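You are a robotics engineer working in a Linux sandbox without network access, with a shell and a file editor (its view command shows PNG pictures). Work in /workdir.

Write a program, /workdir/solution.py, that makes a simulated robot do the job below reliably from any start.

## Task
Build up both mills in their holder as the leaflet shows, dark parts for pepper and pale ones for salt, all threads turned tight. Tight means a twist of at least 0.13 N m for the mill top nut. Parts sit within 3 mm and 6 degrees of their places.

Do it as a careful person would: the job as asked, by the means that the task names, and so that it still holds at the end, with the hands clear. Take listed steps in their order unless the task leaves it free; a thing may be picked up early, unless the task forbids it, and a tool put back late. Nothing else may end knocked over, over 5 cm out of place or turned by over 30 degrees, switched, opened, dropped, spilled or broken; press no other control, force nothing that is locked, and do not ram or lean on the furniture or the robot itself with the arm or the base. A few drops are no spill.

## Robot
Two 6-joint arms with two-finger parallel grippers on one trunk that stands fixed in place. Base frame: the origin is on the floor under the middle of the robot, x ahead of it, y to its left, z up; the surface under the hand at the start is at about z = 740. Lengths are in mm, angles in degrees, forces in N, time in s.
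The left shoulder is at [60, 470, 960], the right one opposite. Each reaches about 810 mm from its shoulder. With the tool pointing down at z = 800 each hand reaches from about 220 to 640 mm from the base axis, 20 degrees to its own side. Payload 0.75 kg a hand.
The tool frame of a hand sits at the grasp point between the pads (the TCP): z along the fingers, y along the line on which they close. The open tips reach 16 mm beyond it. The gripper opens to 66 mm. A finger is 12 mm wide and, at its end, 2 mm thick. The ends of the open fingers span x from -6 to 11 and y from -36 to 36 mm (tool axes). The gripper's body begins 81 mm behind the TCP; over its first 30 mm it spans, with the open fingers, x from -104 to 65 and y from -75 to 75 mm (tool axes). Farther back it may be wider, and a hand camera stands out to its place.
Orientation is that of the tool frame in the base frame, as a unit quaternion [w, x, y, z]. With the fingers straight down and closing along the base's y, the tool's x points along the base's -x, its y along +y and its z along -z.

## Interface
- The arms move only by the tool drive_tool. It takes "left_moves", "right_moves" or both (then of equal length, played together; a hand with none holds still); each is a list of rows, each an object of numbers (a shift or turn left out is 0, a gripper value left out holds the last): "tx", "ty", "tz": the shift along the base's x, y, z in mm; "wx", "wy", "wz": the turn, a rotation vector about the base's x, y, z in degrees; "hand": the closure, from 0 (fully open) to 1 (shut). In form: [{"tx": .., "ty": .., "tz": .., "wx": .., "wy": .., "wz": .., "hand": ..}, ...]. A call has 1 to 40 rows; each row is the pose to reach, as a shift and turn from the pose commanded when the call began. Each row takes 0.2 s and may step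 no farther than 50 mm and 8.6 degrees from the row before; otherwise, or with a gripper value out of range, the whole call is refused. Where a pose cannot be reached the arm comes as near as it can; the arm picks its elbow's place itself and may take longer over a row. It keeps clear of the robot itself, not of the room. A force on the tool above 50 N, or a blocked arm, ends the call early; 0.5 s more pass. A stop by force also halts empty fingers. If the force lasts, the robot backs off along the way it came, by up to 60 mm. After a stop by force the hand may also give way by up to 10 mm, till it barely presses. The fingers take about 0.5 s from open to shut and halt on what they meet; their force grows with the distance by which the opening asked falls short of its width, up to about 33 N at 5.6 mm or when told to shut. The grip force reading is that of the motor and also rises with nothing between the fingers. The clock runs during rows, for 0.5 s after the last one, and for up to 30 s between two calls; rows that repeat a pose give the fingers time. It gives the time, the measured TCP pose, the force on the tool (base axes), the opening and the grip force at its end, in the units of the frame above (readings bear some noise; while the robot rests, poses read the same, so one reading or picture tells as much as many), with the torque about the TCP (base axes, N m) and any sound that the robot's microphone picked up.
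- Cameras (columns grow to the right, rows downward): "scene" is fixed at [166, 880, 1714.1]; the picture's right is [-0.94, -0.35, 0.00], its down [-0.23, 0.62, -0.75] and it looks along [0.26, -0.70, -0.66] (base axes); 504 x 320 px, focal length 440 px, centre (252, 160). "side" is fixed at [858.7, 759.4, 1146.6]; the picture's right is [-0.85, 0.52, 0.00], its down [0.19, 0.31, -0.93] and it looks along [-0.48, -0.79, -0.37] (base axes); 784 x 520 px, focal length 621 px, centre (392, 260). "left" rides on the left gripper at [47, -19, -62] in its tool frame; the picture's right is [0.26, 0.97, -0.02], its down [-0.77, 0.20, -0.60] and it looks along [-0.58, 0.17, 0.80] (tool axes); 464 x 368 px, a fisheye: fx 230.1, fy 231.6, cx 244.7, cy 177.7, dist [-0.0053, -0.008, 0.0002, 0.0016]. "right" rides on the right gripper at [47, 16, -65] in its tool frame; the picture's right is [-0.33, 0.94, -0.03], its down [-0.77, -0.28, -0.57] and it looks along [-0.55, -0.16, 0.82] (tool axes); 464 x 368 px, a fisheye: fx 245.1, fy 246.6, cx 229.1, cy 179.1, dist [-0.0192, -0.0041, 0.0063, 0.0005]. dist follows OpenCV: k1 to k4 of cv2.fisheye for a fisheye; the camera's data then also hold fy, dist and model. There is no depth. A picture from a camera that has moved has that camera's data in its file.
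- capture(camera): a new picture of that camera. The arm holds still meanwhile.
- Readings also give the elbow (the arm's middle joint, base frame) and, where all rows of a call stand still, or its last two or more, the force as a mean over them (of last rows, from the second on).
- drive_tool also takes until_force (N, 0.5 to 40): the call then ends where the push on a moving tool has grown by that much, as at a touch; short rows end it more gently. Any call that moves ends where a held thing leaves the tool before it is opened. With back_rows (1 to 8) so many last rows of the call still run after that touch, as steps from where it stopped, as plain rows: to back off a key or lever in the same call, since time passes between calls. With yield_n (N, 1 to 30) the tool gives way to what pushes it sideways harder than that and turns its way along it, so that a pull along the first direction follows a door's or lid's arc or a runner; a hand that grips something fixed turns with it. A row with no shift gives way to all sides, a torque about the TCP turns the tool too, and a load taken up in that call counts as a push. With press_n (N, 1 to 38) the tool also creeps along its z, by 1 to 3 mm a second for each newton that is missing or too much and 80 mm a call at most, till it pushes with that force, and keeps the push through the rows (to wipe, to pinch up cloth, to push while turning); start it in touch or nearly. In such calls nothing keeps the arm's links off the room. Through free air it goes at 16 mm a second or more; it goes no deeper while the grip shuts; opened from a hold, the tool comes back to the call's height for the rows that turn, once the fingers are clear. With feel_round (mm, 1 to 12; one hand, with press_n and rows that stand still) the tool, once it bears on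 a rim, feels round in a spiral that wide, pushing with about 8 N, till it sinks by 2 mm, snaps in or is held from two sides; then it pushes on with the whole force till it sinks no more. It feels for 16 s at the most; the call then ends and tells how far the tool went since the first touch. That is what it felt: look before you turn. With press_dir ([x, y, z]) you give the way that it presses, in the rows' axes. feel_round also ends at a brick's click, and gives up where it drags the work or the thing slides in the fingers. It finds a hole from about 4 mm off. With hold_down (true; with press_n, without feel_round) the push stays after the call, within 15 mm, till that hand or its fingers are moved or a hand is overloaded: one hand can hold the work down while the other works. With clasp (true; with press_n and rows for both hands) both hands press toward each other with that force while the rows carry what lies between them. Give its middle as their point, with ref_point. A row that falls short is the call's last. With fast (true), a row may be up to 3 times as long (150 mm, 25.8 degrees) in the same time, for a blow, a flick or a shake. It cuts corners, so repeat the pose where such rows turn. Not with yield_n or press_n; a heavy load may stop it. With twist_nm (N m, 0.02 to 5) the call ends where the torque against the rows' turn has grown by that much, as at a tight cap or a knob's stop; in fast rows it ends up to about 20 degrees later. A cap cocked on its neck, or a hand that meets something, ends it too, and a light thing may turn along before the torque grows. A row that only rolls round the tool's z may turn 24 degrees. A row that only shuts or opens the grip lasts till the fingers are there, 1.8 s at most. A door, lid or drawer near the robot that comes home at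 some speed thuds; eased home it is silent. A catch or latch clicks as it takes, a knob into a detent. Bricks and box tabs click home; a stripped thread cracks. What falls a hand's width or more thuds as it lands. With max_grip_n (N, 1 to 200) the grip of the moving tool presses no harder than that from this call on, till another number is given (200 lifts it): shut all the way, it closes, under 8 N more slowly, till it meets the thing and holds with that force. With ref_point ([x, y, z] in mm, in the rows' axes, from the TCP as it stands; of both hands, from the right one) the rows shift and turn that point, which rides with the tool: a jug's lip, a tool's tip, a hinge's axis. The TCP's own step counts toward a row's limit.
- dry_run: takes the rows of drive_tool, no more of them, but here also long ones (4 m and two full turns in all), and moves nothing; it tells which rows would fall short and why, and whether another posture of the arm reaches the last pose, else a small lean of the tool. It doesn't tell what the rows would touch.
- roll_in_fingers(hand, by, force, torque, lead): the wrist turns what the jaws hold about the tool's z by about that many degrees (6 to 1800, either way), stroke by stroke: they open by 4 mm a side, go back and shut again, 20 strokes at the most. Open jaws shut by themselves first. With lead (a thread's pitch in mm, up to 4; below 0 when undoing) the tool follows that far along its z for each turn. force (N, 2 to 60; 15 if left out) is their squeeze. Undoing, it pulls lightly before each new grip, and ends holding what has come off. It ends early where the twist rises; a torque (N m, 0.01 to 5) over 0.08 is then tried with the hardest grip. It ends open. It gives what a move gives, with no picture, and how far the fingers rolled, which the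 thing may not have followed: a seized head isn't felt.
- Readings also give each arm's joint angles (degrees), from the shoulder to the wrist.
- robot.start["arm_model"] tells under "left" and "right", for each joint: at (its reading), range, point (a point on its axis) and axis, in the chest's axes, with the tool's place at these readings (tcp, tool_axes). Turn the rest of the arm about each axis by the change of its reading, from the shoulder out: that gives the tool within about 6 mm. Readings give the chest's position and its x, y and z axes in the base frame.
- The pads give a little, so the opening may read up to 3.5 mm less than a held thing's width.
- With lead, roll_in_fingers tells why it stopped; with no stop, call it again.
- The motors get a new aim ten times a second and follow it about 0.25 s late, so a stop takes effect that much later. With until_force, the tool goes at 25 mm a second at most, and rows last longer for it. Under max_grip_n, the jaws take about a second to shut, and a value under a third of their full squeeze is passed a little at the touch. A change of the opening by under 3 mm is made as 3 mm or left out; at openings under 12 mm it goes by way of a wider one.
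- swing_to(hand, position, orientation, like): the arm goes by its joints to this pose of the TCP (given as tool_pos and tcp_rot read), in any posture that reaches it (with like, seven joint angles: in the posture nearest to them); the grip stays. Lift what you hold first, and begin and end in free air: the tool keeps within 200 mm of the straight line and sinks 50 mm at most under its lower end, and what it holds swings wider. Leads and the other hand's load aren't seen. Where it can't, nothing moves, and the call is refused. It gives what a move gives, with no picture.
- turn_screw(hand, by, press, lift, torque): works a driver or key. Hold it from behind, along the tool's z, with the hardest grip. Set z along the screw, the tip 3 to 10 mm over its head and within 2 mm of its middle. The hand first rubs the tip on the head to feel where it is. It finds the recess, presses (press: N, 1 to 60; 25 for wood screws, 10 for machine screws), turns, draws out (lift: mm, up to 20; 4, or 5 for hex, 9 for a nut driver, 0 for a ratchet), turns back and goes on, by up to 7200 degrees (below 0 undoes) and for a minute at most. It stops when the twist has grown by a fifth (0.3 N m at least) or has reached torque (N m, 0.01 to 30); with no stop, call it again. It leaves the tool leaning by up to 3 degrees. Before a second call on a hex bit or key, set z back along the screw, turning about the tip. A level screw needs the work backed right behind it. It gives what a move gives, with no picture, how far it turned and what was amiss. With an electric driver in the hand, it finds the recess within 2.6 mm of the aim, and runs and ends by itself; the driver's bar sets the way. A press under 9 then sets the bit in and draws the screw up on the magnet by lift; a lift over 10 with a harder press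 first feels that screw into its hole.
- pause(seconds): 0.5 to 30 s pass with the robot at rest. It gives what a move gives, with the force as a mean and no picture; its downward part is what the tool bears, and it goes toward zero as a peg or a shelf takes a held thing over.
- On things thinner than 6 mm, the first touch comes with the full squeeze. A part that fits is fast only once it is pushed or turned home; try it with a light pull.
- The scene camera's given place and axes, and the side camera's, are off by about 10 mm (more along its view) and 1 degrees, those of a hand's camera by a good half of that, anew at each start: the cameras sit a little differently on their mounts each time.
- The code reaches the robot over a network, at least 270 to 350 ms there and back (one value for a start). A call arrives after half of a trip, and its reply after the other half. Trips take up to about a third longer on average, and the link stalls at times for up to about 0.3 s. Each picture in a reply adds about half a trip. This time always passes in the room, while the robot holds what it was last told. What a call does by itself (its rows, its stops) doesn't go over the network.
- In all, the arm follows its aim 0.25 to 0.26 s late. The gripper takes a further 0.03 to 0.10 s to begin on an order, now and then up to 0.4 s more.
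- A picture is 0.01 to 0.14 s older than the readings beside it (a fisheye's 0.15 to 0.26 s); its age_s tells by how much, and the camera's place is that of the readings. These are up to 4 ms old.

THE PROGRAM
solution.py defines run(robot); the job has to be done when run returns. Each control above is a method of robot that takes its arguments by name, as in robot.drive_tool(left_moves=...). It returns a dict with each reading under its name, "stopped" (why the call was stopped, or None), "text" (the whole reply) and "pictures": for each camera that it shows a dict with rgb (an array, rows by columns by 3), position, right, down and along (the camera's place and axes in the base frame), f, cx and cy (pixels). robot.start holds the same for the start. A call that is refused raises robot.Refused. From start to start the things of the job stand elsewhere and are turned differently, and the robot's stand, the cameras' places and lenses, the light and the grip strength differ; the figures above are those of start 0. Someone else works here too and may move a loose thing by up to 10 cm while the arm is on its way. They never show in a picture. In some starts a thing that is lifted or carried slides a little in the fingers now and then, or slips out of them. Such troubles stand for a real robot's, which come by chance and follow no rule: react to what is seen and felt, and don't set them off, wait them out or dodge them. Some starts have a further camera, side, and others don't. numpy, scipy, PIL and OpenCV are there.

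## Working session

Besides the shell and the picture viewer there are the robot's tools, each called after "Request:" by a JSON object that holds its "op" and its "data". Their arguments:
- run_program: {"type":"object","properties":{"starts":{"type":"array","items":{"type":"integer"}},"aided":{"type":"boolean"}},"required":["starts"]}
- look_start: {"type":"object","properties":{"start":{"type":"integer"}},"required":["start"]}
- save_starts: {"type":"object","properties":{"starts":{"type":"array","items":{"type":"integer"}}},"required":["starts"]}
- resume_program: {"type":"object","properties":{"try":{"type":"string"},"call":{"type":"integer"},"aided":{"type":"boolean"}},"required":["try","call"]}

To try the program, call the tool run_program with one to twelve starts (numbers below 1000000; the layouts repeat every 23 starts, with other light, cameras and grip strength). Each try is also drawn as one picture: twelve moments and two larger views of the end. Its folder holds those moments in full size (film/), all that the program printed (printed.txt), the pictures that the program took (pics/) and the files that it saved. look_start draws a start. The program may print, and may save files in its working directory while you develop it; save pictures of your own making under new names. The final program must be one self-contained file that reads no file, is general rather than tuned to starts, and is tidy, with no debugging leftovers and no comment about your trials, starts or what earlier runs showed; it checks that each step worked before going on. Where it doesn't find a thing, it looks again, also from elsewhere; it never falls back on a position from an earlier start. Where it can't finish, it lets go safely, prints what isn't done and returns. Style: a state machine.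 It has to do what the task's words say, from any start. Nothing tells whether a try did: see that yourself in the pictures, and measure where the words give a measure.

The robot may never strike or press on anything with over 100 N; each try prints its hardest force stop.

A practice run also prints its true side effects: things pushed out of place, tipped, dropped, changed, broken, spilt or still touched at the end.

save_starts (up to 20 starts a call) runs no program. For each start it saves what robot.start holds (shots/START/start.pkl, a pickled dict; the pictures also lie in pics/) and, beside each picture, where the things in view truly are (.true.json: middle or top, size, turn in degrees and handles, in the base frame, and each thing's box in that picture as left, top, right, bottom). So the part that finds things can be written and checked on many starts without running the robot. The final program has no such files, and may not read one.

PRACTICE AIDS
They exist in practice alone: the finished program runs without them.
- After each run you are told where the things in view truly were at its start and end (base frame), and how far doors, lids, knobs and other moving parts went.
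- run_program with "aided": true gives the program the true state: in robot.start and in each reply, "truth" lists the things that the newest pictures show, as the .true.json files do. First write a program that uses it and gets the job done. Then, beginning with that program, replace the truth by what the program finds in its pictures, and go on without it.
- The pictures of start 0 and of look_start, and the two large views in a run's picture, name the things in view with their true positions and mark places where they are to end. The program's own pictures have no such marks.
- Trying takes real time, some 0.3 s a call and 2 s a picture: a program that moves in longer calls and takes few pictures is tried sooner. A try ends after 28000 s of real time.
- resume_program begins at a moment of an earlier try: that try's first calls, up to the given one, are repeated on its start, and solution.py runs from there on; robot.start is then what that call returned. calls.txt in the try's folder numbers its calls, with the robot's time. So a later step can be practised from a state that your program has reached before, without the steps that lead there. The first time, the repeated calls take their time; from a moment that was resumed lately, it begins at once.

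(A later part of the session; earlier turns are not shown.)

```bash
cd /workdir && ls && wc -l src/*.py && cat src/h_job.py
```

```text
data
pics
runs
shots
solution.py
src
start0
tools
view
  130 src/a_geometry.py
  108 src/b_view.py
   75 src/c_calibrate.py
  247 src/d_shapes.py
  209 src/e_find.py
  148 src/f_arm.py
  216 src/g_plan.py
  564 src/h_job.py
    7 src/i_run.py
 1704 total


# ----------------------------------------------------------- state machine

# Where the right hand looks at the table from (the left one mirrors it): x, -y, azimuth, pitch, roll.
LOOKOUTS = [(320, 340, -60, 30, -150), (530, 470, 60, 15, -30), (550, 470, 20, 0, -90), (600, 180, -30, 30, 150),
            (600, 120, -10, 30, 150), (410, 310, 60, 15, 30), (280, 360, 20, 15, 0), (450, 80, -30, 15, 0),
            (540, 50, 40, 30, 120), (500, 80, 90, 15, 180), (300, 20, 40, 30, 120), (620, 300, 30, 30, 180),
            (620, 470, 20, 30, 180), (600, 410, 60, 30, -150)]
COARSE = (10, 6, 3, 1.5, 0.8)
THREAD, LEAD = 5.0, 0.85  # how far the nut runs down in all, and in one stroke
TIGHT, ENOUGH = 0.28, 0.21  # twists to read: what the task asks for, with room for the wrist's friction and noise
PATIENCE = 8  # recoveries for one part


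class Job:
    """The job as a state machine: each state is a method that returns the next one."""

    def __init__(self, robot):
        self.robot, self.random = robot, np.random.default_rng(0)
        self.arms = [Arm(robot, side) for side in ("left", "right")]
        self.visits = collections.Counter()  # of each state, since the last part went on
        self.table = self.holder = self.boards = self.fixtures = None
        self.origin = self.workplace = None  # the holder as it stood at first, and as the building began
        self.stacks = {mill: [] for mill in MILLS}  # each mill's cup and the parts in it
        self.loose, self.decoys = [], []  # parts on the table; (kind, place) of what may be mistaken for one
        self.arm = self.mill = self.part = self.grip = self.pose = self.spot = None  # the plan for one part
        self.axes = self.drop = self.tip = None  # how it is to go on, and the tip of its shaft
        self.gripped = None  # the part in the tool frame, while it is carried
        self.release = None  # the gap that frees the fingers, while they are round something
        self.offered = False  # whether the part may have got onto its mill
        self.strokes, self.tight = 0, False  # of a nut

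    def step(self, state):
        """Run one state and return the next."""
        self.visits[state.__name__] += 1
        try:
            return state()
        except (Trouble, self.robot.Refused, ValueError) as trouble:
            print(f"{state.__name__}: {trouble}")
            return self.recover if state != self.finish else None

    # ---- what is known

    def built(self):
        return [self.holder] + sum(self.stacks.values(), [])

    def fitted(self):
        return [part for stack in self.stacks.values() for part in stack[1:]]

    def room(self, without=(), farthest=0):
        things = [thing for thing in self.built() + self.loose if thing not in without]
        return Room(self.table, things, self.fixtures, farthest)

    def wanted(self):
        return [(kind, mill if kind in SHADED else None)
                for mill, stack in self.stacks.items() for kind in STEPS[len(stack[1:]):]]

    def anchor(self, mill):
        """What the mill's next part is centred on: the topmost of its cup, body and head."""
        return [thing for thing in self.stacks[mill] if thing.kind in ("cup", "body", "head")][-1]

    def seat(self, mill):
        """The mill's next part as it is to sit, and how far it has to come down to get there."""
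        anchor, kind = self.anchor(mill), STEPS[len(self.stacks[mill]) - 1]
        height = SEATS[kind] + SHAPES[kind].height / 2 - SEATS.get(anchor.kind, 0)
        entry = SHAPES["cup" if kind == "shaft" else "shaft"].height - SEATS[kind]
        return Thing(kind, anchor.at(height), anchor.axes, anchor.scale), anchor.scale * entry

    def take_holder(self, holder):
        """Note where the holder is; what is built in it goes along."""
        self.holder = holder
        for mill, stack in self.stacks.items():
            cup = Thing("cup", holder.world(HolderShape.CUPS[mill]), holder.axes, holder.scale)
            stack[:] = [cup] + [part.moved(cup.middle - stack[0].middle, np.eye(3)) for part in stack[1:]]

    # ---- moves that the states share

    def go(self, arm, q, gap=None, held=None):
        farthest = max(arm.pose[0][0], arm.chain.pose(q)[0][0])
        arm.follow(self.room(farthest=farthest).route(arm.chain, arm.q, q, gap or arm.gap, held, self.random), gap)

    def use(self, arm):
        """Work with this arm; any other gets out of the way."""
        self.arm = arm
        for other in self.arms:
            if other is not arm and abs(other.q - other.home).max() > 5:
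                self.go(other, other.home)

    def look_from(self, point, axes, gap=None, held=None):
        """A view from this tool pose, or from as much higher as the hand needs to be clear."""
        arm, room = self.arm, self.room(farthest=point[0])
        postures = [arm.chain.within_reach(point + rise * Z, axes) for rise in range(0, 100, 10)]
        clear = max(postures, key=lambda q: min(5, room.clearance(arm.chain, *arm.chain.pose(q), gap or arm.gap, held)))
        self.go(arm, clear, gap, held)
        return arm.look()

    def holds(self):
        return abs(self.arm.gap - self.grip.width + 0.7) < 2.5

    def check_grip(self):
        if not self.holds():
            raise Trouble(f"the {self.part.kind} isn't in the fingers")

    def measure_held(self, views):
        """See how the part sits in the fingers: about as it was gripped, unless it has plainly slid."""
        self.check_grip()
        held, views = self.gripped, [view.from_tool() for view in views]
        pivot, shaft = held.local(12 * Z)[2] + held.shape.height / 2, held.kind == "shaft"
        guesses = [copy.copy(held) for _ in range(6 if shaft else 1)]
        for number, guess in enumerate(guesses):
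            guess.axes = held.axes @ turn(wrap(10 * number, 60) * Z)
        held = best_fit(guesses, views, (0.6, 0.6, 1), 1, spin=4, blurs=(5, 3, 2, 1.4, 1), pivot=pivot)
        guesses = [held] + [guess.moved(-down * held.axis, np.eye(3)) for guess in guesses[::2]
                            for down in range(8, 60 if shaft else 9, 10) if held.margin < 0.25]
        slid = best_fit(guesses, views, 4, 8, spin=8, blurs=(14, 9, 5, 3, 2, 1.4, 1), pivot=pivot)
        if slid.margin > max(0.22, held.margin + 0.1, 1.35 * held.margin):
            held = self.gripped = slid
        self.grip.part = held

    # ---- states

    def start(self):
        self.park()
        return self.survey

    def park(self):
        for arm in self.arms:
            arm.rise(990)
            arm.follow([arm.home], 66)

    def survey(self):
        """Look over the whole table with both hands, and find the holder and the parts still to be fitted."""
        views, again = [], self.holder is not None or self.visits["survey"] > 1
        for arm in self.arms:
            sign = arm.chain.sign
            for x, y, azimuth, pitch, roll in LOOKOUTS:
                point = np.array([x, -sign * y, 965]) + again * self.random.uniform([-40, -25, 0], [0, 25, 15])
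                arm.follow([arm.chain.within_reach(point, attitude(sign * azimuth, pitch, sign * roll), 604)], 66, 40)
                views.append(arm.look())
            arm.follow([arm.home])
        for _ in range(0 if self.holder else 2):
            self.table, agreeing = calibrate([arm.chain for arm in self.arms], views, self.table or TABLE)
            if agreeing < 100:
                raise Trouble("the hand cameras can't be calibrated")
        volume = EdgeVolume(views, self.table)
        holder = find_holder(volume, views, self.holder, self.fitted())
        if holder is None:
            raise Trouble("the holder isn't to be seen")
        self.take_holder(holder)
        for mill, stack in self.stacks.items():
            near = nearest_views(views, stack[0].middle + 70 * Z)
            tall = [fit(copy.copy(part), near, 2, 2) for part in stack if near and part.kind in ("shaft", "body", "head")]
            if tall and max(part.margin for part in tall) < 0.07:
                print(f"the {mill} mill has come apart")
                del stack[1:]
        self.loose = find_parts(volume, views, self.wanted(), self.built(), self.loose, self.decoys)
        if self.boards is None:
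            boards, stand = find_cover(views, self.table)
            sockets = [part.at(13) for part in self.loose if part.kind == "shaft"]
            rims = [socket + 16 * heading(np.arange(0, 360, 20)) for socket in sockets]
            self.decoys += itertools.product(("ring", "head", "nut"), sockets)
            self.boards, self.fixtures = boards[holder.distance(boards) > 14], np.concatenate([stand] + rims)
        return self.choose

    def choose(self):
        """Decide what comes next: the holder's place, then the parts in the leaflet's order."""
        nuts = [part for part in self.loose if part.kind == "nut"]
        fitted = [len(stack) - 1 for stack in self.stacks.values()]
        if min(fitted) == len(STEPS):
            return self.put_back if self.origin else self.finish
        if not max(fitted):
            self.workplace = self.holder
            if reach_needed(self.holder, [arm.chain for arm in self.arms], nuts) > 565 + 5 * self.visits["tow"]:
                return self.tow
        kind = STEPS[min(fitted)]
        pairs = [(mill, part) for mill, count in zip(MILLS, fitted) for part in self.loose
                 if count == min(fitted) and part.kind == kind and part.shade in (mill, None)]
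        if not pairs:
            raise Trouble(f"a {kind} isn't to be seen")
        plans = []
        for mill, part in pairs:
            room = self.room([part], part.middle[0])
            choices = [grip for grip in grips(part) if kind != "nut" or not grip.pitch]
            plans.append(best_transfer(room, self.arms, part, *self.seat(mill), choices, self.random) + (mill, part))
        # Each plan is weighed together with the one that it leaves for the other mill.
        score, *plan = max(zip(plans, plans[::-1]), key=lambda both: both[0][0] + max(0, both[1][0]) / 2)[0]
        self.mill, self.part = plan[-2:]
        if score < 0.3 - 0.3 * self.visits["rearrange"]:
            strayed = norm(self.workplace.world(HolderShape.CUPS[self.mill]) - self.stacks[self.mill][0].middle) > 12
            return self.fetch if kind == "nut" and strayed and self.visits["fetch"] < 2 else self.rearrange
        self.arm, self.grip, self.pose, self.spot = plan[:3] + [None]
        return self.pick

    def rearrange(self):
        """Plan to put a part that can't go straight to its mill on a free spot, or else the part that is in its way."""
        part = self.part
        near = sorted(self.loose, key=lambda other: norm(other.middle - part.middle))
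        for count in range(len(near) if self.visits["rearrange"] < 15 else 0):
            room = self.room(near[:count + 1], part.middle[0])
            for self.spot in self.free_spots(part):
                _, *plan = best_transfer(room, self.arms, part, self.spot, 20, grips(part), self.random)
                if plan:
                    self.arm, self.grip, self.pose, self.part = plan + [near[count]]
                    return self.rearrange if count else self.pick
        raise Trouble(f"the {part.kind} can't be gripped")

    def free_spots(self, part):
        """The part on a free piece of the table in easy reach: upright, or else lying. A nut may change sides."""
        taken = np.r_[self.boards, self.room([part]).points]
        lean = 30 if part.kind in SQUAT else 9
        swings = sorted(self.random.uniform(-110, 110, 4), key=abs)
        crossing = part.kind == "nut" and part.tilt < 40 and self.visits["put_aside"]
        for near in [self.anchor(self.mill), part] if crossing else [part]:
            shoulder = min((arm.chain.shoulder for arm in self.arms), key=lambda at: norm(at - near.middle))
            spots = self.random.uniform([270, 130, self.table], [480, 480, self.table], (200, 3)) * np.sign(shoulder)
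            free = np.minimum([norm(taken - spot).min() for spot in spots], 60)
            spot = spots[np.argmax(free - abs(norm(spots - shoulder) - 480) / 5 - abs(spots - part.middle)[:, 1] / 6)]
            for tilt, swing in [(0, 0), (lean, 180), (lean, 0), *((90, swing) for swing in swings), (part.tilt, 0)]:
                axes = turn(tilt * heading(bearing(spot - shoulder) - 90 + swing))
                for spare in (0, 10) if tilt else (0,):
                    yield Thing(part.kind, spot + (part.scale * part.shape.depth(axes[:, 2]) + spare) * Z, axes, part.scale)

    def tow(self):
        """Spread the fingertips in one cup and slide the empty holder to where both hands reach it from above."""
        nuts = [part for part in self.loose if part.kind == "nut"]
        room = self.room(self.built())
        arm, poses = hold_by_cup(room, self.arms, tow_tracks(room, self.arms, self.holder, self.boards, nuts, self.random))
        self.use(arm)
        point, axes = poses[0]
        point = point + self.measure_holder([self.look_from(point - 45 * axes[:, 2], axes, TOWING_GAP)])
        self.origin = self.origin or self.holder
        arm.straight(point + 18 * Z, axes)
        self.release = TOWING_GAP - 8
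        arm.advance(TIPS, point + axes @ TIPS, -Z, (12, 7, 3, 0))
        arm.fingers(66)
        if not TOWING_GAP < arm.gap < 55:
            raise Trouble("the fingers aren't in the cup")
        self.drag(poses, 0.5)
        point, axes = arm.pose
        self.let_go()
        self.measure_holder([self.look_from(self.holder.middle + 130 * Z + side * axes[:, 1], axes, 66)
                             for side in (-40, 40)], point)
        return self.choose

    def fetch(self):
        """Slide a holder that has strayed back to where the building began."""
        self.origin = self.origin or self.workplace
        self.slide_to(self.workplace)
        return self.choose

    def put_back(self):
        """Slide the holder back to its old place."""
        if norm(self.origin.middle - self.holder.middle) < 35 and angle(self.origin.axes[:, 0], self.holder.axes[:, 0]) < 22:
            self.origin = None
        if not self.origin or self.visits["put_back"] > 7:
            return self.finish
        self.slide_to(self.origin)
        return self.put_back

    def slide_to(self, goal):
        """Slide the holder toward the goal, by the foot of the mill that has the farther to go."""
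        track = slide(self.holder, (goal.middle - self.holder.middle) * [1, 1, 0], turn_vector(goal.axes @ self.holder.axes.T)[2])
        pinch = max(HolderShape.CUPS.values(), key=lambda cup: norm(goal.world(cup) - self.holder.world(cup))) + 32 * Z
        arm, poses = hold_by_mill(self.room(self.built()), self.room(), self.arms, track, self.holder.world(pinch))
< truncated lines 286-309 >
...ay have swung about a pivot; returns how far off it was."""
        old = self.holder
        guesses = [old] if pivot is None else [old.moved(pivot - turn(a * Z) @ pivot, turn(a * Z)) for a in range(-60, 61, 10)]
        holder = best_fit(guesses, views, (6, 6, 1), 0, spin=4, blurs=COARSE, others=self.fitted())
        if holder.margin < 0.15:
            raise Trouble("the holder isn't where it should be")
        self.take_holder(holder)
        return holder.middle - old.middle

    def pick(self):
        """Look at the part from close by and grip it; if it turns out to lie another way, plan anew."""
        arm, grip, (point, axes) = self.arm, self.grip, self.pose
        self.use(arm)
        room = self.room(farthest=self.part.middle[0])
        aside = max((point - 70 * axes[:, 2] + side * axes[:, 1] for side in (35, -35, 0)),
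                    key=lambda place: min(0.6, room.ease(arm.chain, [(place, axes)], grip.open)))
        views = [self.look_from(place, axes, grip.open) for place in (aside, point - 35 * axes[:, 2])]
        part = fit(copy.copy(self.part), views, (3, 3, 2), 4, blurs=COARSE)
        if part.kind != "spring" and self.visits["pick"] < 8:
            ways = [np.eye(3)] + ways_to_lie(part.kind) if part.margin < 0.7 * TYPICAL[part.kind] else []
            other = best_fit([Thing(part.kind, part.middle, way, part.scale) for way in ways + [part.axes @ turn(180 * X)]],
                             views, 3, 8, blurs=COARSE)
            if other.margin > max(part.margin + 0.05, 0.6 * TYPICAL[part.kind]) and angle(other.axis, part.axis) > 10:
                self.part.middle, self.part.axes = other.middle, other.axes
                return self.choose
        self.decoys.append((part.kind, self.part.middle))
        margin = cone_margin(part, views) if part.kind == "shaft" and part.tilt > 40 else part.margin
        if glitter(part, views) < 0.2 if part.kind == "spring" else margin < 0.5 * TYPICAL[part.kind]:
            raise Trouble(f"the {part.kind} isn't where it was")
        pinch, self.release = grip.part.at(grip.height), grip.open
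        arm.advance(pinch, part.at(grip.height), axes[:, 2], (24, 14, 7, 3, 0), 5)
        arm.fingers(0)
        self.release = max(grip.width, arm.gap) + 9
        self.check_grip()
        self.decoys.pop()
        self.loose.remove(self.part)
        lean = arm.pose[1].T @ axes @ grip.part.axis * [1, 0, 1]
        point, axes = arm.pose
        swing = turn_onto(grip.part.axis, lean)
        self.gripped = grip.part.moved((part.at(grip.height) - point) @ axes * [1, 0, 1] - swing @ pinch, swing)
        self.visits["aim"] = 0
        return self.lift

    def lift(self):
        """Lift the part off the table, or off a shaft that it won't go down, and see how it sits."""
        seat, entry = self.seat(self.mill)
        point, axes = self.arm.pose
        below = seat.middle + (entry + 12) * Z - self.arm.where(self.gripped.middle)
        rise = below[2] if norm(below[:2]) < 25 else min(35, self.table + 160 - point[2])
        self.arm.straight(point + max(rise, 0) * Z, axes, 12)
        self.measure_held([self.arm.look()])
        if rise > 20 and self.grip.part.moved(*self.arm.pose).floor < self.table + 20:
            return self.lift
        return self.put_aside if self.spot or self.visits["aim"] > 2 else self.aim

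    def way_to_put(self, seat, entry):
        """The part's axes and its drop in the best way to put it down, from where the arm now is."""
        arm, grip = self.arm, self.grip

        def merit(way):
            q = arm.chain.solve(*grip.tool(seat.middle, way[1]))
            travel = 3 * arm.chain.sign * q[5] if seat.kind == "nut" and not self.spot else abs(q - arm.q).max()
            return way[0] + min(q[2], 75) / 150 - travel / 600

        way = max(ways_to_put(self.room(), arm.chain, grip, seat, entry), key=merit, default=None)
        if way is None:
            raise Trouble(f"the {seat.kind} can't be put down as it is held")
        return way[1:]

    def let_go(self):
        """Free the fingers and draw them back."""
        gap, self.release, self.gripped = self.release, None, None
        self.arm.fingers(gap)
        point, axes = self.arm.pose
        self.arm.straight(point + 45 * unit(Z - 2 * axes[:, 2]), axes, 12)

    def put_aside(self):
        """Set the part down on a free spot: out of the way, or to be gripped anew."""
        arm, grip, room, self.offered = self.arm, self.grip, self.room(), False
        for spot in filter(None, [self.spot, *self.free_spots(grip.part.moved(*arm.pose))]):
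            if any(ways_to_put(room, arm.chain, grip, spot, 20)):
                break
        axes, _ = self.way_to_put(spot, 20)
        self.go(arm, arm.chain.solve(*grip.tool(spot.middle + 25 * Z, axes)), held=grip.part)
        self.measure_held([arm.look()])
        arm.straight(*grip.tool(spot.middle + 12 * Z, axes))
        arm.advance(grip.part.middle, spot.middle, -Z, (6, 2, -1, -3))
        self.loose.append(grip.part.moved(*arm.pose))
        self.let_go()
        return self.choose if spot.tilt < 10 else self.start

    def aim(self):
        """Bring the part over its mill, and measure both from two sides."""
        arm, grip = self.arm, self.grip
        seat, entry = self.seat(self.mill)
        if norm(grip.part.at(grip.height) - 12 * Z) > 15 or not any(ways_to_put(self.room(), arm.chain, grip, seat, entry)):
            return self.put_aside
        self.axes, self.drop = self.way_to_put(seat, entry)
        point, axes = grip.tool(seat.middle + (entry + 12) * Z, self.axes)
        aside, ahead = (seat.shape.radius + 16) * axes[:, 1], np.clip(20 - grip.pitch, 0, 35) * np.cross(axes[:, 1], Z)
        views = [self.look_from(point + ahead + side * aside, axes, held=grip.part) for side in (-1, 1)]
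        self.measure_held(views)
        views = [view.past(grip.part) for view in views]
        if not self.measure_mill(views) and seat.kind == "shaft":
            raise Trouble("the holder isn't where it was")
        if seat.kind != "shaft":
            self.measure_rod(views)
        self.offered, self.strokes, self.tight = True, 0, False
        return self.lower if seat.kind == "shaft" else self.thread

    def measure_mill(self, views, shift=(2.5, 2.5, 1)):
        """See where the mill stands; tells whether it showed."""
        stack, anchor = self.stacks[self.mill], self.anchor(self.mill)
        seen = fit(copy.copy(anchor), views, shift, 0, blurs=COARSE, others=[t for t in stack if t is not anchor])
        if seen.margin > 0.22:
            stack[:] = [thing.moved(seen.middle - anchor.middle, np.eye(3)) for thing in stack]
        return seen.margin > 0.22

    def measure_rod(self, views):
        shaft, *parts = self.stacks[self.mill][1:]
        shaft.buried = max([8] + [SEATS[part.kind] + part.shape.height for part in parts])
        shaft = fit(copy.copy(shaft), views, (2, 2, 0.7), 1, blurs=COARSE, pivot=0)
        if shaft.margin < 0.12:
            raise Trouble("the shaft isn't where it was")
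        self.tip = shaft.at(shaft.shape.height)

    def thread(self):
        """Pass the part over the tip of its shaft; where it lands on the tip, try again a little beside."""
        arm, grip = self.arm, self.grip
        seat, _ = self.seat(self.mill)
        point, axes = grip.tool(self.tip + seat.middle - seat.at(0) + 13 * Z, self.axes)
        self.go(arm, arm.chain.within_reach(point, axes, 604), held=grip.part)
        for ahead, aside in ((0, 0), (-1.5, 0), (1.5, 0), (0, 1.5), (0, -1.5)):
            tip = self.tip + ahead * np.cross(axes[:, 1], Z) + aside * axes[:, 1]
            if seat.kind == "nut":
                held, self.gripped = self.gripped, None  # lifting a nut that has caught would lift the mill
                arm.advance(grip.part.at(0), tip, -Z, range(10, -9, -2))
                if self.nut_has_caught():
                    return self.screw
                self.gripped = held
            else:
                arm.advance(grip.part.at(0), tip, -Z, range(10, -9, -2))
                if (tip - arm.where(grip.part.at(0)))[2] > 4.3:
                    return self.lower
            arm.straight(point, axes)
        return self.lift

    def nut_has_caught(self):
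        """Whether the mill's head follows the nut when that is eased up and swayed a little."""
        arm, nut, head = self.arm, self.grip.part, self.anchor(self.mill)
        pressing, seen = arm.command, []
        arm.advance(nut.middle, arm.where(nut.middle) + 2.5 * Z, Z, (1.5, 0.5, 0))
        eased = arm.command
        for sway in (-0.5, 0.5):
            arm.drive([eased + sway * np.eye(6)[0]] * 2)
            view, place = arm.look().past(nut), arm.where(nut.middle)
            along = head.moved((place - head.middle) * [0.8, 0.8, 0], np.eye(3))
            seen.append((place, best_fit([head, along], [view], (2, 2, 0), 0, blurs=COARSE[1:]).middle))
        arm.drive([eased, eased, pressing])
        swayed, followed = np.diff(seen, axis=0)[0]
        return followed @ swayed > 0.35 * swayed @ swayed

    def lower(self):
        """Bring the part down to its seat and let go of it."""
        arm, grip = self.arm, self.grip
        seat, entry = self.seat(self.mill)
        if seat.kind == "shaft":
            self.go(arm, arm.chain.solve(*grip.tool(seat.middle + (entry + 10) * Z, self.axes)), held=grip.part)
        pause = max(self.drop + 5, {"shaft": 16, "ring": 16, "body": 24}.get(seat.kind, 12))
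        stops = np.arange(pause, (arm.where(grip.part.at(0)) - seat.at(0))[2] - 2, 15)[::-1]
        if not arm.advance(grip.part.at(0), seat.at(0), -Z, stops, 7):
            return self.lift
        if seat.kind in ("shaft", "ring", "body"):
            view = arm.look()
            self.measure_held([view])
            self.measure_mill([view.past(grip.part)], (1, 1, 0.2) if seat.kind == "shaft" else (2, 2, 0.5))
            seat, _ = self.seat(self.mill)
            if not arm.advance(grip.part.at(0), seat.at(0), -Z, pause - np.array([2.5, 4.5, 6.5]), 5):
                return self.lift
        arm.feel_in(grip.part.at(0), seat.at(0) + self.drop * Z)
        self.check_grip()
        if (arm.where(grip.part.at(0)) - seat.at(0))[2] > self.drop + 3:
            return self.lift
        self.let_go()
        return self.check

    def inspect(self, seat):
        """Two close views of a place on a mill, from the side."""
        arm, room = self.arm, self.room()
        azimuth = bearing(seat.middle - arm.chain.shoulder)
        ways = [attitude(azimuth + askance, pitch) for pitch in (25, 35, 12, 0) for askance in (0, 30, -30, 60, -60)]
        place = seat.at(max(PINCHES[seat.kind][0]))
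        pairs = [[(place + axes @ [0, side, -55], axes) for side in (-15, 15)] for axes in ways]
        return [self.look_from(*pose, 62) for pose in max(pairs, key=lambda poses: min(0.6, room.ease(arm.chain, poses, 62)))]

    def check(self):
        """See that the part sits where it should; one that sits askew is loose again."""
        stack, self.offered = self.stacks[self.mill], False
        seat, _ = self.seat(self.mill)
        views = self.inspect(seat)
        stack.append(seat)
        self.measure_mill(views)
        seat = stack.pop()
        seat.buried = {"shaft": 7, "ring": 3, "body": 10}.get(seat.kind, -np.inf)
        home = fit(copy.copy(seat), views, (1, 1, 0.4), 1, blurs=COARSE[2:], others=stack, pivot=0)
        askew = fit(seat.moved(4 * Z, np.eye(3)), views, 4, 6, blurs=COARSE, others=stack, pivot=0)
        off = askew.middle[2] - home.middle[2] > 3.5 or askew.tilt > 7 and seat.kind != "spring"
        part = askew if off and askew.margin > max(0.2, home.margin + 0.05) else home
        if (coils(part, views) if part.kind == "spring" else part.margin) < 0.15:
            raise Trouble(f"the {part.kind} isn't on its mill")
        if part.kind == "nut" and not self.tight:
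            self.go(self.arm, self.arm.chain.solve(*self.grip.tool(part.middle + 22 * Z, self.axes)))
            return self.regrip
        if part is askew and not self.tight:
            part.shade = self.part.shade
            self.loose.append(part)
            return self.choose
        stack.append(home)
        self.visits.clear()
        if self.tight:
            self.measure_holder(views, home.middle)
        return self.choose

    def screw(self):
        """Turn the nut as far as the wrist goes, or till it meets the head; slowly when that is near."""
        self.gripped, self.strokes = None, self.strokes + 1
        if self.strokes > 15:
            raise Trouble("the nut doesn't get tight")
        return self.regrip if self.arm.roll(360, 22 if self.strokes <= 5 else 7, twist_nm=0.17) else self.tighten

    def regrip(self):
        """Open the fingers, turn them back, and take the nut again where it has got to."""
        arm, grip = self.arm, self.grip
        seat, _ = self.seat(self.mill)
        self.release = grip.width + 12
        arm.fingers(self.release)
        arm.roll(-360)
        pinch = np.r_[self.tip[:2], seat.at(grip.height)[2] + max(0, THREAD - LEAD * self.strokes)]
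        arm.advance(12 * Z, pinch, -Z, np.r_[np.arange(0, (arm.where(12 * Z) - pinch)[2], 10)[:0:-1], 0, 0])
        arm.fingers(0)
        self.check_grip()
        return self.screw

    def tighten(self):
        """Turn on by small steps till the wrist reads the full twist, or keeps reading enough as the holder turns along."""
        arm, twists = self.arm, [0] * 6
        while len(twists) < 45 and arm.chain.sign * arm.command[5] < 167:
            arm.roll(0.7 if twists[-1] > 0.12 else 1.5)
            twists.append(arm.twist)
            if twists[-1] > TIGHT or np.mean(twists[-6:]) > ENOUGH:
                print(f"{self.mill} nut: tight at {max(twists):.2f} N m")
                self.tight = True
                arm.roll(-1)
                self.let_go()
                return self.check
        return self.regrip

    def recover(self):
        """Get the hand free, without dropping what it carries, to see anew how things stand."""
        if self.gripped and self.holds() and self.visits["recover"] < PATIENCE + 3:
            self.spot = next(self.free_spots(self.part))
            return self.lift
        if self.release:
            self.let_go()
        if self.visits["recover"] > PATIENCE:
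            return self.finish
        return self.check if self.offered else self.start

    def finish(self):
        """Say how far the job has got, and take the hands away."""
        for mill, stack in self.stacks.items():
            left = ", ".join(STEPS[len(stack[1:]):])
            print(f"{mill} mill:", f"not done, still to be fitted: {left}" if left else "built up and tight")
        if self.origin:
            print(f"not done: the holder is still {norm(self.holder.middle - self.origin.middle):.0f} mm from its old place")
        self.park()
```

```bash
cd /workdir && cat src/f_arm.py src/g_plan.py src/i_run.py
```

```text
# -------------------------------------------------------------------- arms

class Trouble(Exception):
    """A step didn't work out; the state machine looks again and retries."""


class Arm:
    """Drives one arm along joint paths and keeps track of what it was last told."""

    def __init__(self, robot, side):
        self.robot, self.side, self.chain = robot, side, Chain(side)
        self.mount = read_mount(robot.start, robot.start["pictures"][side], side)
        # How far each joint comes to rest from its command, after falling and after rising.
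        self.friction = np.array([[0.1, 2.0, 1.0, 0.2, 0.2, 0.15], [-0.1, 0.3, 0.15, -0.2, -0.15, -0.15]])
        self.home = self.chain.solve(np.array([280, -370 * self.chain.sign, 1000]), attitude(25 * self.chain.sign, 0))
        self.note(robot.start)
        self.command = self.q

    def note(self, reply):
        self.reply = reply
        self.q = self.chain.inverse(*read_pose(reply, self.side))
        self.gap = reply[self.side + "_finger_gap"]

    @property
    def pose(self):
        return self.chain.pose(self.q)

    def where(self, local):
        point, axes = self.pose
        return point + axes @ local

    def lag(self, q):
        """The friction's lags in a posture; those of the shoulder grow with its load."""
        lever = 306 * np.sin(np.radians(q[1] + Chain.BEND)) + 180 * np.sin(np.radians(q[1] + q[2]))
        return self.friction * [1, (40 + max(lever, 120)) / 410, 1, 1, 1, 1]

    def rise(self, height):
        """Go up to this height by an absolute order, so that the command is known again."""
        point, axes = self.pose
        self.command = self.chain.within_reach(np.r_[point[:2], max(point[2], height)], axes)
        point, axes = self.chain.forward(self.command)
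        x, y, z, w = Rotation.from_matrix(axes).as_quat().tolist()
        self.note(self.robot.swing_to(hand=self.side, position=point.tolist(), orientation=[w, x, y, z],
                                      like=np.insert(self.command, 2, 0).tolist()))

    def drive(self, path, gap=None, **options):
        """Command a list of joint angles, one for each row; False where a twist that was asked for ends it."""
        for first in range(0, len(path), 20):
            point, axes = self.chain.forward(self.command)
            rows = []
            for q in path[first:first + 20]:
                to_point, to_axes = self.chain.forward(q)
                shift = np.r_[to_point - point, turn_vector(to_axes @ axes.T)].round(4).tolist()
                rows.append(dict(zip(("tx", "ty", "tz", "wx", "wy", "wz"), shift)))
                if gap is not None:
                    rows[-1]["hand"] = float(np.clip(1 - gap / 66, 0, 1))
            self.note(self.robot.drive_tool(**{self.side + "_moves": rows}, **options))
            stopped = self.reply["stopped"]
            self.command = self.q if stopped else q
            if stopped and "torque grew" in stopped:
                return False
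            if stopped or "out of reach" in self.reply["text"]:
                raise Trouble(stopped or "a pose was out of reach")
        return True

    def follow(self, waypoints, gap=None, step=30, resting=0.0):
        """Pass through joint waypoints, allowing for friction; a resting hand keeps bearing on what is under it."""
        path, last = [self.command], self.q
        for q in waypoints:
            rising = np.clip(0.5 + 2 * (q - last), resting, 1)
            path += self.chain.between(path[-1], q - (self.lag(q) * [1 - rising, rising]).sum(0), step, 7.8)
            last = q
        self.drive(path[1:] + path[-1:], gap)

    def straight(self, point, axes, step=20):
        start = self.pose[0]
        points = np.linspace(start, point, int(norm(point - start) / step) + 3)[1:]
        self.follow([self.chain.within_reach(p, axes, 604) for p in points])

    def nudge(self, local, way, steps):
        """Move a point of the tool by the command: rows of a shift (x, y, z) and a turn about the vertical.

        The wrist makes the shifts across the way, so that the shoulder and the elbow needn't reverse.
        """
        point, axes = self.chain.forward(self.command)
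        aside, lever = heading(self.chain.sign * self.q[0] + 90), local + Chain.HAND * Z
        path = []
        for step in steps:
            swing = np.linalg.solve(np.c_[way, aside, np.cross(aside, axes @ lever)], step[:3])[2]
            turned = turn(step[3] * Z + np.degrees(swing) * aside) @ axes
            path.append(self.chain.inverse(point + step[:3] + (axes - turned) @ local, turned))
        return path

    def slack(self, rises):
        """How far the command must go before friction lets the shoulder and the elbow rise, or else fall."""
        falling, rising = self.q - self.command - self.lag(self.q)
        return np.where(rises, np.maximum(rising - 0.1, 0), np.minimum(falling + 0.1, 0)) * [0, 1, 1, 0, 0, 0]

    def advance(self, local, goal, way, stops, leeway=3.0):
        """Bring a point of the tool along a line to the goal, correcting at stops so far before it.

        Returns False as soon as something holds it back, or aside, by more than the leeway.
        """
        ahead, rose = (goal - self.where(local)) @ way, None
        for number, stop in enumerate(stops):
            error = goal - ahead * way - self.where(local)
            shift = (ahead - stop) * way + error * np.clip(norm(error) / 3, 0.6, 0.9)
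            path = self.nudge(local, way, np.linspace(0, np.r_[shift, 0], int(norm(shift) / 6) + 2)[1:])
            rises = self.nudge(local, way, [np.r_[way, 0]])[0] > self.command
            self.drive(path + self.slack(rises) * (rises != rose))
            ahead, rose = stop, rises
            error = goal - stop * way - self.where(local)
            if max(error @ way, norm(np.cross(error, way)) - 3) > leeway + 3 * (number == 0):
                return False
        return True

    def feel_in(self, local, goal, tries=14):
        """Lower a point of the tool to the goal. Where it is held up, jiggle it ever more widely, bearing lightly."""
        height = ordered = self.where(local)[2]
        stuck = 0
        while stuck < (tries if height > goal[2] + 2.5 else 1) and ordered > goal[2] - 0.5:
            error = goal - self.where(local)
            height = min(height, goal[2] - error[2])
            steps = [np.r_[0.4 * error[:2], height - 2.6 - ordered, 0]]
            if height - ordered > 2:
                stuck += 1
                size = 0.5 + 0.14 * stuck
                steps[:0] = [steps[0] + size * np.r_[heading(a), 2.5 * (-1) ** stuck] for a in range(0, 361, 90)]
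            self.drive(self.nudge(local, -Z, steps))
            ordered = height - 2.6

    def roll(self, by, step=22, **options):
        """Turn the last joint alone, about the tool's z, by so much or as far as it goes."""
        end = np.r_[self.command[:5], np.clip(self.command[5] + self.chain.sign * by, -168, 168)]
        return self.drive(np.linspace(self.command, end, int(abs(end - self.command)[5] / step) + 2)[1:], **options)

    @property
    def twist(self):
        return self.reply[self.side + "_moment"][2]

    def fingers(self, gap):
        self.drive([self.command] * 2, gap)

    def look(self):
        picture = self.robot.capture(camera=self.side)["pictures"][self.side]
        return View(picture, self.chain, self.mount, self.gap)


# ---------------------------------------------------------------- planning

# Boxes round a finger (y from its pad) and round the gripper's body and cameras: x, y and z, from and to.
FINGER_BOXES = np.reshape([(-4, 10, 0, 6, 4, 15.5), (-10, 16, 1, 13, -15, 4),
                           (-17, 22, 3, 20, -35, -15), (-22, 32, 3, 27, -81, -35)], (-1, 3, 2))
BODY_BOXES = np.reshape([(-35, 40, -80, 80, -115, -78), (-45, 45, -45, 45, -240, -110),
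                         (-108, -30, -30, 30, -145, -88), (32, 70, -42, 42, -115, -54)], (-1, 3, 2))
CORNERS = np.array(list(itertools.product((0, 1), repeat=3)))
TIPS = np.array([3, 0, 15.5])
TOWING_GAP = 32

# For each kind of part: the heights at which it may be pinched, with its width there, and the best pitch.
PINCHES = {"shaft": ({42: 5, 58: 5}, 42), "ring": ({9: 33}, 25), "spring": ({17: 11}, 30),
           "body": ({86: 47, 52: 42, 14: 47.6}, 10), "guide": ({11: 16.4, 2.5: 35.6}, 10),
           "head": ({15: 46.8}, 10), "nut": ({10: 23.6}, 0)}
# How high each part's base sits over the floor of the cup's socket.
SEATS = {"shaft": 0, "ring": 7, "spring": 20.6, "body": 7, "guide": 101, "head": 107, "nut": 141.3}


class Grip:
    """A way to hold a part; `part` is that part in the tool frame."""

    def __init__(self, thing, height, pitch, spin):
        self.height, self.pitch = height, pitch
        self.width = PINCHES[thing.kind][0][height] * thing.scale
        self.open = min(66, self.width + 20)
        self.part = Thing(thing.kind, [0, 0, 0], attitude(spin, pitch).T, thing.scale)
        self.part.middle = [3 if pitch else 0, 0, 12] - self.part.at(height)
        self.part.shade, self.part.buried = thing.shade, -np.inf

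    def tool(self, middle, axes):
        """The tool's pose when the part has this one."""
        axes = axes @ self.part.axes.T
        return middle - axes @ self.part.middle, axes


class Room:
    """All that a hand must keep clear of: things, other points, the table, the robot, the leaflet and the wall."""

    def __init__(self, table, things, points, farthest):
        self.table, self.back = table, max(650, farthest + 30)
        skins = [thing.world(thing.shape.skin[::1 + len(thing.shape.skin) // 150]) for thing in things]
        self.points = np.concatenate(skins + [points, np.zeros((1, 3))])

    def clearance(self, chain, point, axes, gap, held=None):
        boxes = np.r_[FINGER_BOXES + gap / 2 * Y[:, None], BODY_BOXES]
        corners = boxes[:, np.arange(3), CORNERS]
        x, y, z = np.moveaxis(point + np.stack([corners, corners * [1, -1, 1]], 1) @ axes.T - self.table * Z, -1, 0)
        free = [8 + z[0].min() * 2, z[1:4].min(), z[4:].min() - 6, (self.back + 0.6 * z - x).min(), 600 + y.min(),
                np.maximum(x - 210, z - 90).min(), np.hypot(x - 40, y).min() - 80]
        wrist = point - chain.HAND * axes[:, 2]
        way = unit(chain.shoulder - wrist)
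        free.append(norm(self.points - wrist - np.outer(np.maximum((self.points - wrist) @ way, 0), way)).min() - 45)
        local = (self.points - point) @ axes
        local = local[norm(local + 50 * Z) < 200]
        if held:
            free += [held.distance(local).min(initial=99), held.moved(point, axes).floor - self.table - 20]
        local[:, 1] = abs(local[:, 1])
        free.append(outside(abs(local[:, None] - boxes.mean(2)) - np.ptp(boxes, axis=2) / 2).min(initial=99))
        return min(free)

    def ease(self, chain, poses, gap):
        """How comfortable the worst of these tool poses is, up to 1; not above 0 where one can't be had."""
        slack = min(chain.slack(chain.solve(*pose)) for pose in poses) / 12
        if slack <= 0:
            return slack
        return min(1, slack, min(self.clearance(chain, *pose, gap) for pose in poses) / 10)

    def route(self, chain, start, end, gap, held, random):
        """A clear joint path. An empty hand goes high; a part that is held upright stays so."""
        ends = [chain.pose(start), chain.pose(end)]
        tight = [(pose[0], self.clearance(chain, *pose, gap, held) - 2) for pose in ends]
        level = held and all(angle(axes @ held.axis, Z) < 25 for _, axes in ends)
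        high = 0 if held or abs(end - start).max() < 15 else self.table + 210
        for size in np.linspace(0, 1, 120):
            stops = [start]
            for point, axes in ends:
                point = np.r_[point[:2], max(point[2], high)] + size * (random.normal(0, 50, 3) + random.uniform(0, 300) * Z)
                stops.append(chain.within_reach(point, axes))
            path = [q for a, b in zip(stops, stops[1:] + [end]) for q in chain.between(a, b, 20, 7)]
            poses = [chain.pose(q) for q in path]
            if level:
                poses[:-1] = [(point, turn_onto(axes @ held.axis, Z) @ axes) for point, axes in poses[:-1]]
                path = [chain.solve(*pose) for pose in poses]
            needs = [min([16] + [free + 0.15 * max(0, 1 - 2 * size) * norm(point - at) for at, free in tight]) for point, _ in poses]
            if (abs(np.diff([start] + path, axis=0)).max() < 40 and min(map(chain.slack, path)) > (-8 if level else -14)
                    and all(self.clearance(chain, *pose, gap, held) > need for pose, need in zip(poses, needs))):
                return path
        raise Trouble("no clear way for the hand")


def spins(thing):
    """The axes of a part, turned all the way round by steps that leave it the same."""
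    return [thing.axes @ turn(a * Z) for a in range(0, 360, 60 if thing.kind == "shaft" else 15)]


def ways_to_pick(room, chain, grip, thing):
    """(ease, tool pose) of the ways in which this arm gets this grip."""
    for axes in spins(thing):
        point, axes = grip.tool(thing.middle, axes)
        if abs(axes[2, 1]) < 0.3 and axes[2, 2] < -0.4:
            ease = room.ease(chain, [(point, axes), (point - 40 * axes[:, 2], axes), (point + 20 * Z, axes)], grip.open)
            if ease > 0:
                yield ease, (point, axes)


def ways_to_put(room, chain, grip, seat, entry):
    """(ease, part's axes, drop) of the ways to bring the part down to its seat from `entry` above it."""
    drops = range(6, 70, 12) if entry > 100 and seat.kind in ("ring", "spring") else [0]
    for axes in spins(seat):
        point, tool = grip.tool(seat.middle, axes)
        above = room.ease(chain, [(point + (entry + 12) * Z, tool)], grip.width)
        for drop in drops if above > 0 else []:
            ease = 2 * room.ease(chain, [(point + drop * Z, tool)], grip.width + 8)
            if ease > 0:
                yield min(above, ease) - drop / 150, axes, drop
                break


def grips(thing):
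    """The grips to be tried; fingers that come from one end of a part don't pinch it at the other."""
    pitches, turns = [-30, -15, 0, 10, 20, 30, 36, 42], [0]
    if thing.kind == "shaft":
        pitches, turns = range(30, 61, 6), [0, 15, 30, 45]
    if thing.tilt > 40:
        pitches = range(-174, 181, 6)
    return [Grip(thing, height, pitch, spin) for height, pitch, spin in itertools.product(PINCHES[thing.kind][0], pitches, turns)
            if (height < 0.65 * thing.shape.height if abs(pitch) > 90 else height > 0.2 * thing.shape.height)]


def best_transfer(room, arms, thing, seat, entry, choices, random):
    """The best (score, arm, grip, tool pose) to take a part so that it can be put on this seat."""
    heights, pitch = PINCHES[thing.kind]
    best, seats = (-np.inf,), [seat]
    if seat.kind == "shaft":  # how its six-sided foot is turned shows only once it is held
        seats += [Thing("shaft", seat.middle, seat.axes @ turn(a * Z), seat.scale) for a in (-20, -8, 8, 20, 30)]
    liked = [(random.normal(0, 0.03) - abs(grip.pitch - pitch) / 100 - 0.2 * list(heights).index(grip.height), arm, grip)
             for arm in arms for grip in choices]
    for liking, arm, grip in sorted(liked, key=lambda entry: -entry[0]):
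        picks = list(ways_to_pick(room, arm.chain, grip, thing)) if liking + 2 > best[0] else []
        if picks and any(ways_to_put(room, arm.chain, grip, seat, entry)):
            ease, pose = max(picks, key=lambda pick: pick[0] + random.normal(0, 0.03))
            ease += np.mean([max((way[0] for way in ways_to_put(room, arm.chain, grip, seat, entry)), default=0) for seat in seats])
            best = max(best, (liking + ease, arm, grip, pose), key=lambda entry: entry[0])
    return best


def reach_needed(holder, chains, nuts):
    """How far the arms must reach, fingers down, to put each nut on a mill; both also serve both mills, pitched."""
    cups = [holder.world(cup) for cup in HolderShape.CUPS.values()]
    shoulders = [min((chain.shoulder for chain in chains), key=lambda at: norm(at - nut.middle)) for nut in nuts]
    for_nuts = min(max([0] + [norm((a - b)[:2]) for a, b in zip(shoulders, order)]) for order in (cups, cups[::-1]))
    return max([for_nuts] + [norm((chain.shoulder - cup)[:2]) - 60 for chain in chains for cup in cups])


def tow_tracks(room, arms, holder, boards, nuts, random):
    """Series of poses that take the holder clear of all else to where both arms work with ease, the best first."""
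    obstacles = np.r_[boards, room.points]
    obstacles = obstacles[(holder.distance(obstacles) > 6) & (abs(obstacles[:, 1] - holder.middle[1]) < 330)]
    tracks = []
    for _ in range(300):
        shift = np.r_[[random.uniform(250, 330), random.normal(0, 30)] - holder.middle[:2], 0]
        bend, spin = random.normal(0, [50, 70, 0]), random.uniform(-15, 15)
        track = slide(holder, shift, spin, bend)
        cost = (max(535, reach_needed(track[-1], [arm.chain for arm in arms], nuts)) + 0.2 * abs(spin)
                + 2 * max(0, 205 - track[-1].world(HolderShape.PLATE)[:, 0].min()) + 0.02 * norm(bend)
                + sum(max(0, 14 - pose.distance(obstacles).min(initial=99)) for pose in track))
        tracks.append((cost, track))
    return [track for _, track in sorted(tracks, key=lambda entry: entry[0])[:5]]


def slide(holder, shift, spin, bend=0):
    return [Thing("holder", holder.middle + t * shift + t * (1 - t) * bend, turn(t * spin * Z) @ holder.axes, holder.scale)
            for t in np.linspace(0, 1, 11)]


def riding(room, arm, track, point, axes, gap):
    """(merit, arm, poses) of a tool that starts with this pose and goes along with the holder as far as it can."""
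    merit, poses = 0, []
    for holder in track:
        pose = holder.world(track[0].local(point)), holder.axes @ track[0].axes.T @ axes
        ease = room.ease(arm.chain, [pose], gap)
        if ease < 0.3:
            break
        merit, poses = merit + ease, poses + [pose]
    return merit, arm, poses


def best_ride(rides):
    merit, *ride = max(rides, key=lambda ride: ride[0], default=[0])
    if merit < 1.1:
        raise Trouble("no way to slide the holder")
    return ride


def hold_by_cup(room, arms, tracks):
    """An arm and its tool poses for one of the tracks, with the fingertips in an empty cup."""
    rides = []
    for number, track in enumerate(tracks):
        for pitch, askance, arm, cup in itertools.product(range(0, 37, 6), (0, -30, 30), arms, HolderShape.CUPS.values()):
            axes = attitude(bearing(track[0].world(cup) - arm.chain.shoulder) + askance, pitch)
            merit, *ride = riding(room, arm, track, track[0].world(cup) - axes @ TIPS, axes, TOWING_GAP)
            rides.append((merit * (1 - pitch / 300 - abs(askance) / 1000 - number / 50), *ride))
    return best_ride(rides)


def hold_by_mill(room, mills, arms, track, pinch):
    """An arm and its tool poses for the track, with the fingers round a mill's foot."""
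    rides = []
    for arm, azimuth, pitch in itertools.product(arms, range(-150, 151, 10), (58, 64)):
        axes = attitude(azimuth, pitch)
        if mills.ease(arm.chain, [(pinch - back * axes[:, 2], axes) for back in (12, 60)], 66) > 0.3:
            rides.append(riding(room, arm, track, pinch - 12 * axes[:, 2], axes, 66))
    return best_ride(rides)


def run(robot):
    job = Job(robot)
    state = job.start
    while state:
        state = job.step(state)
```

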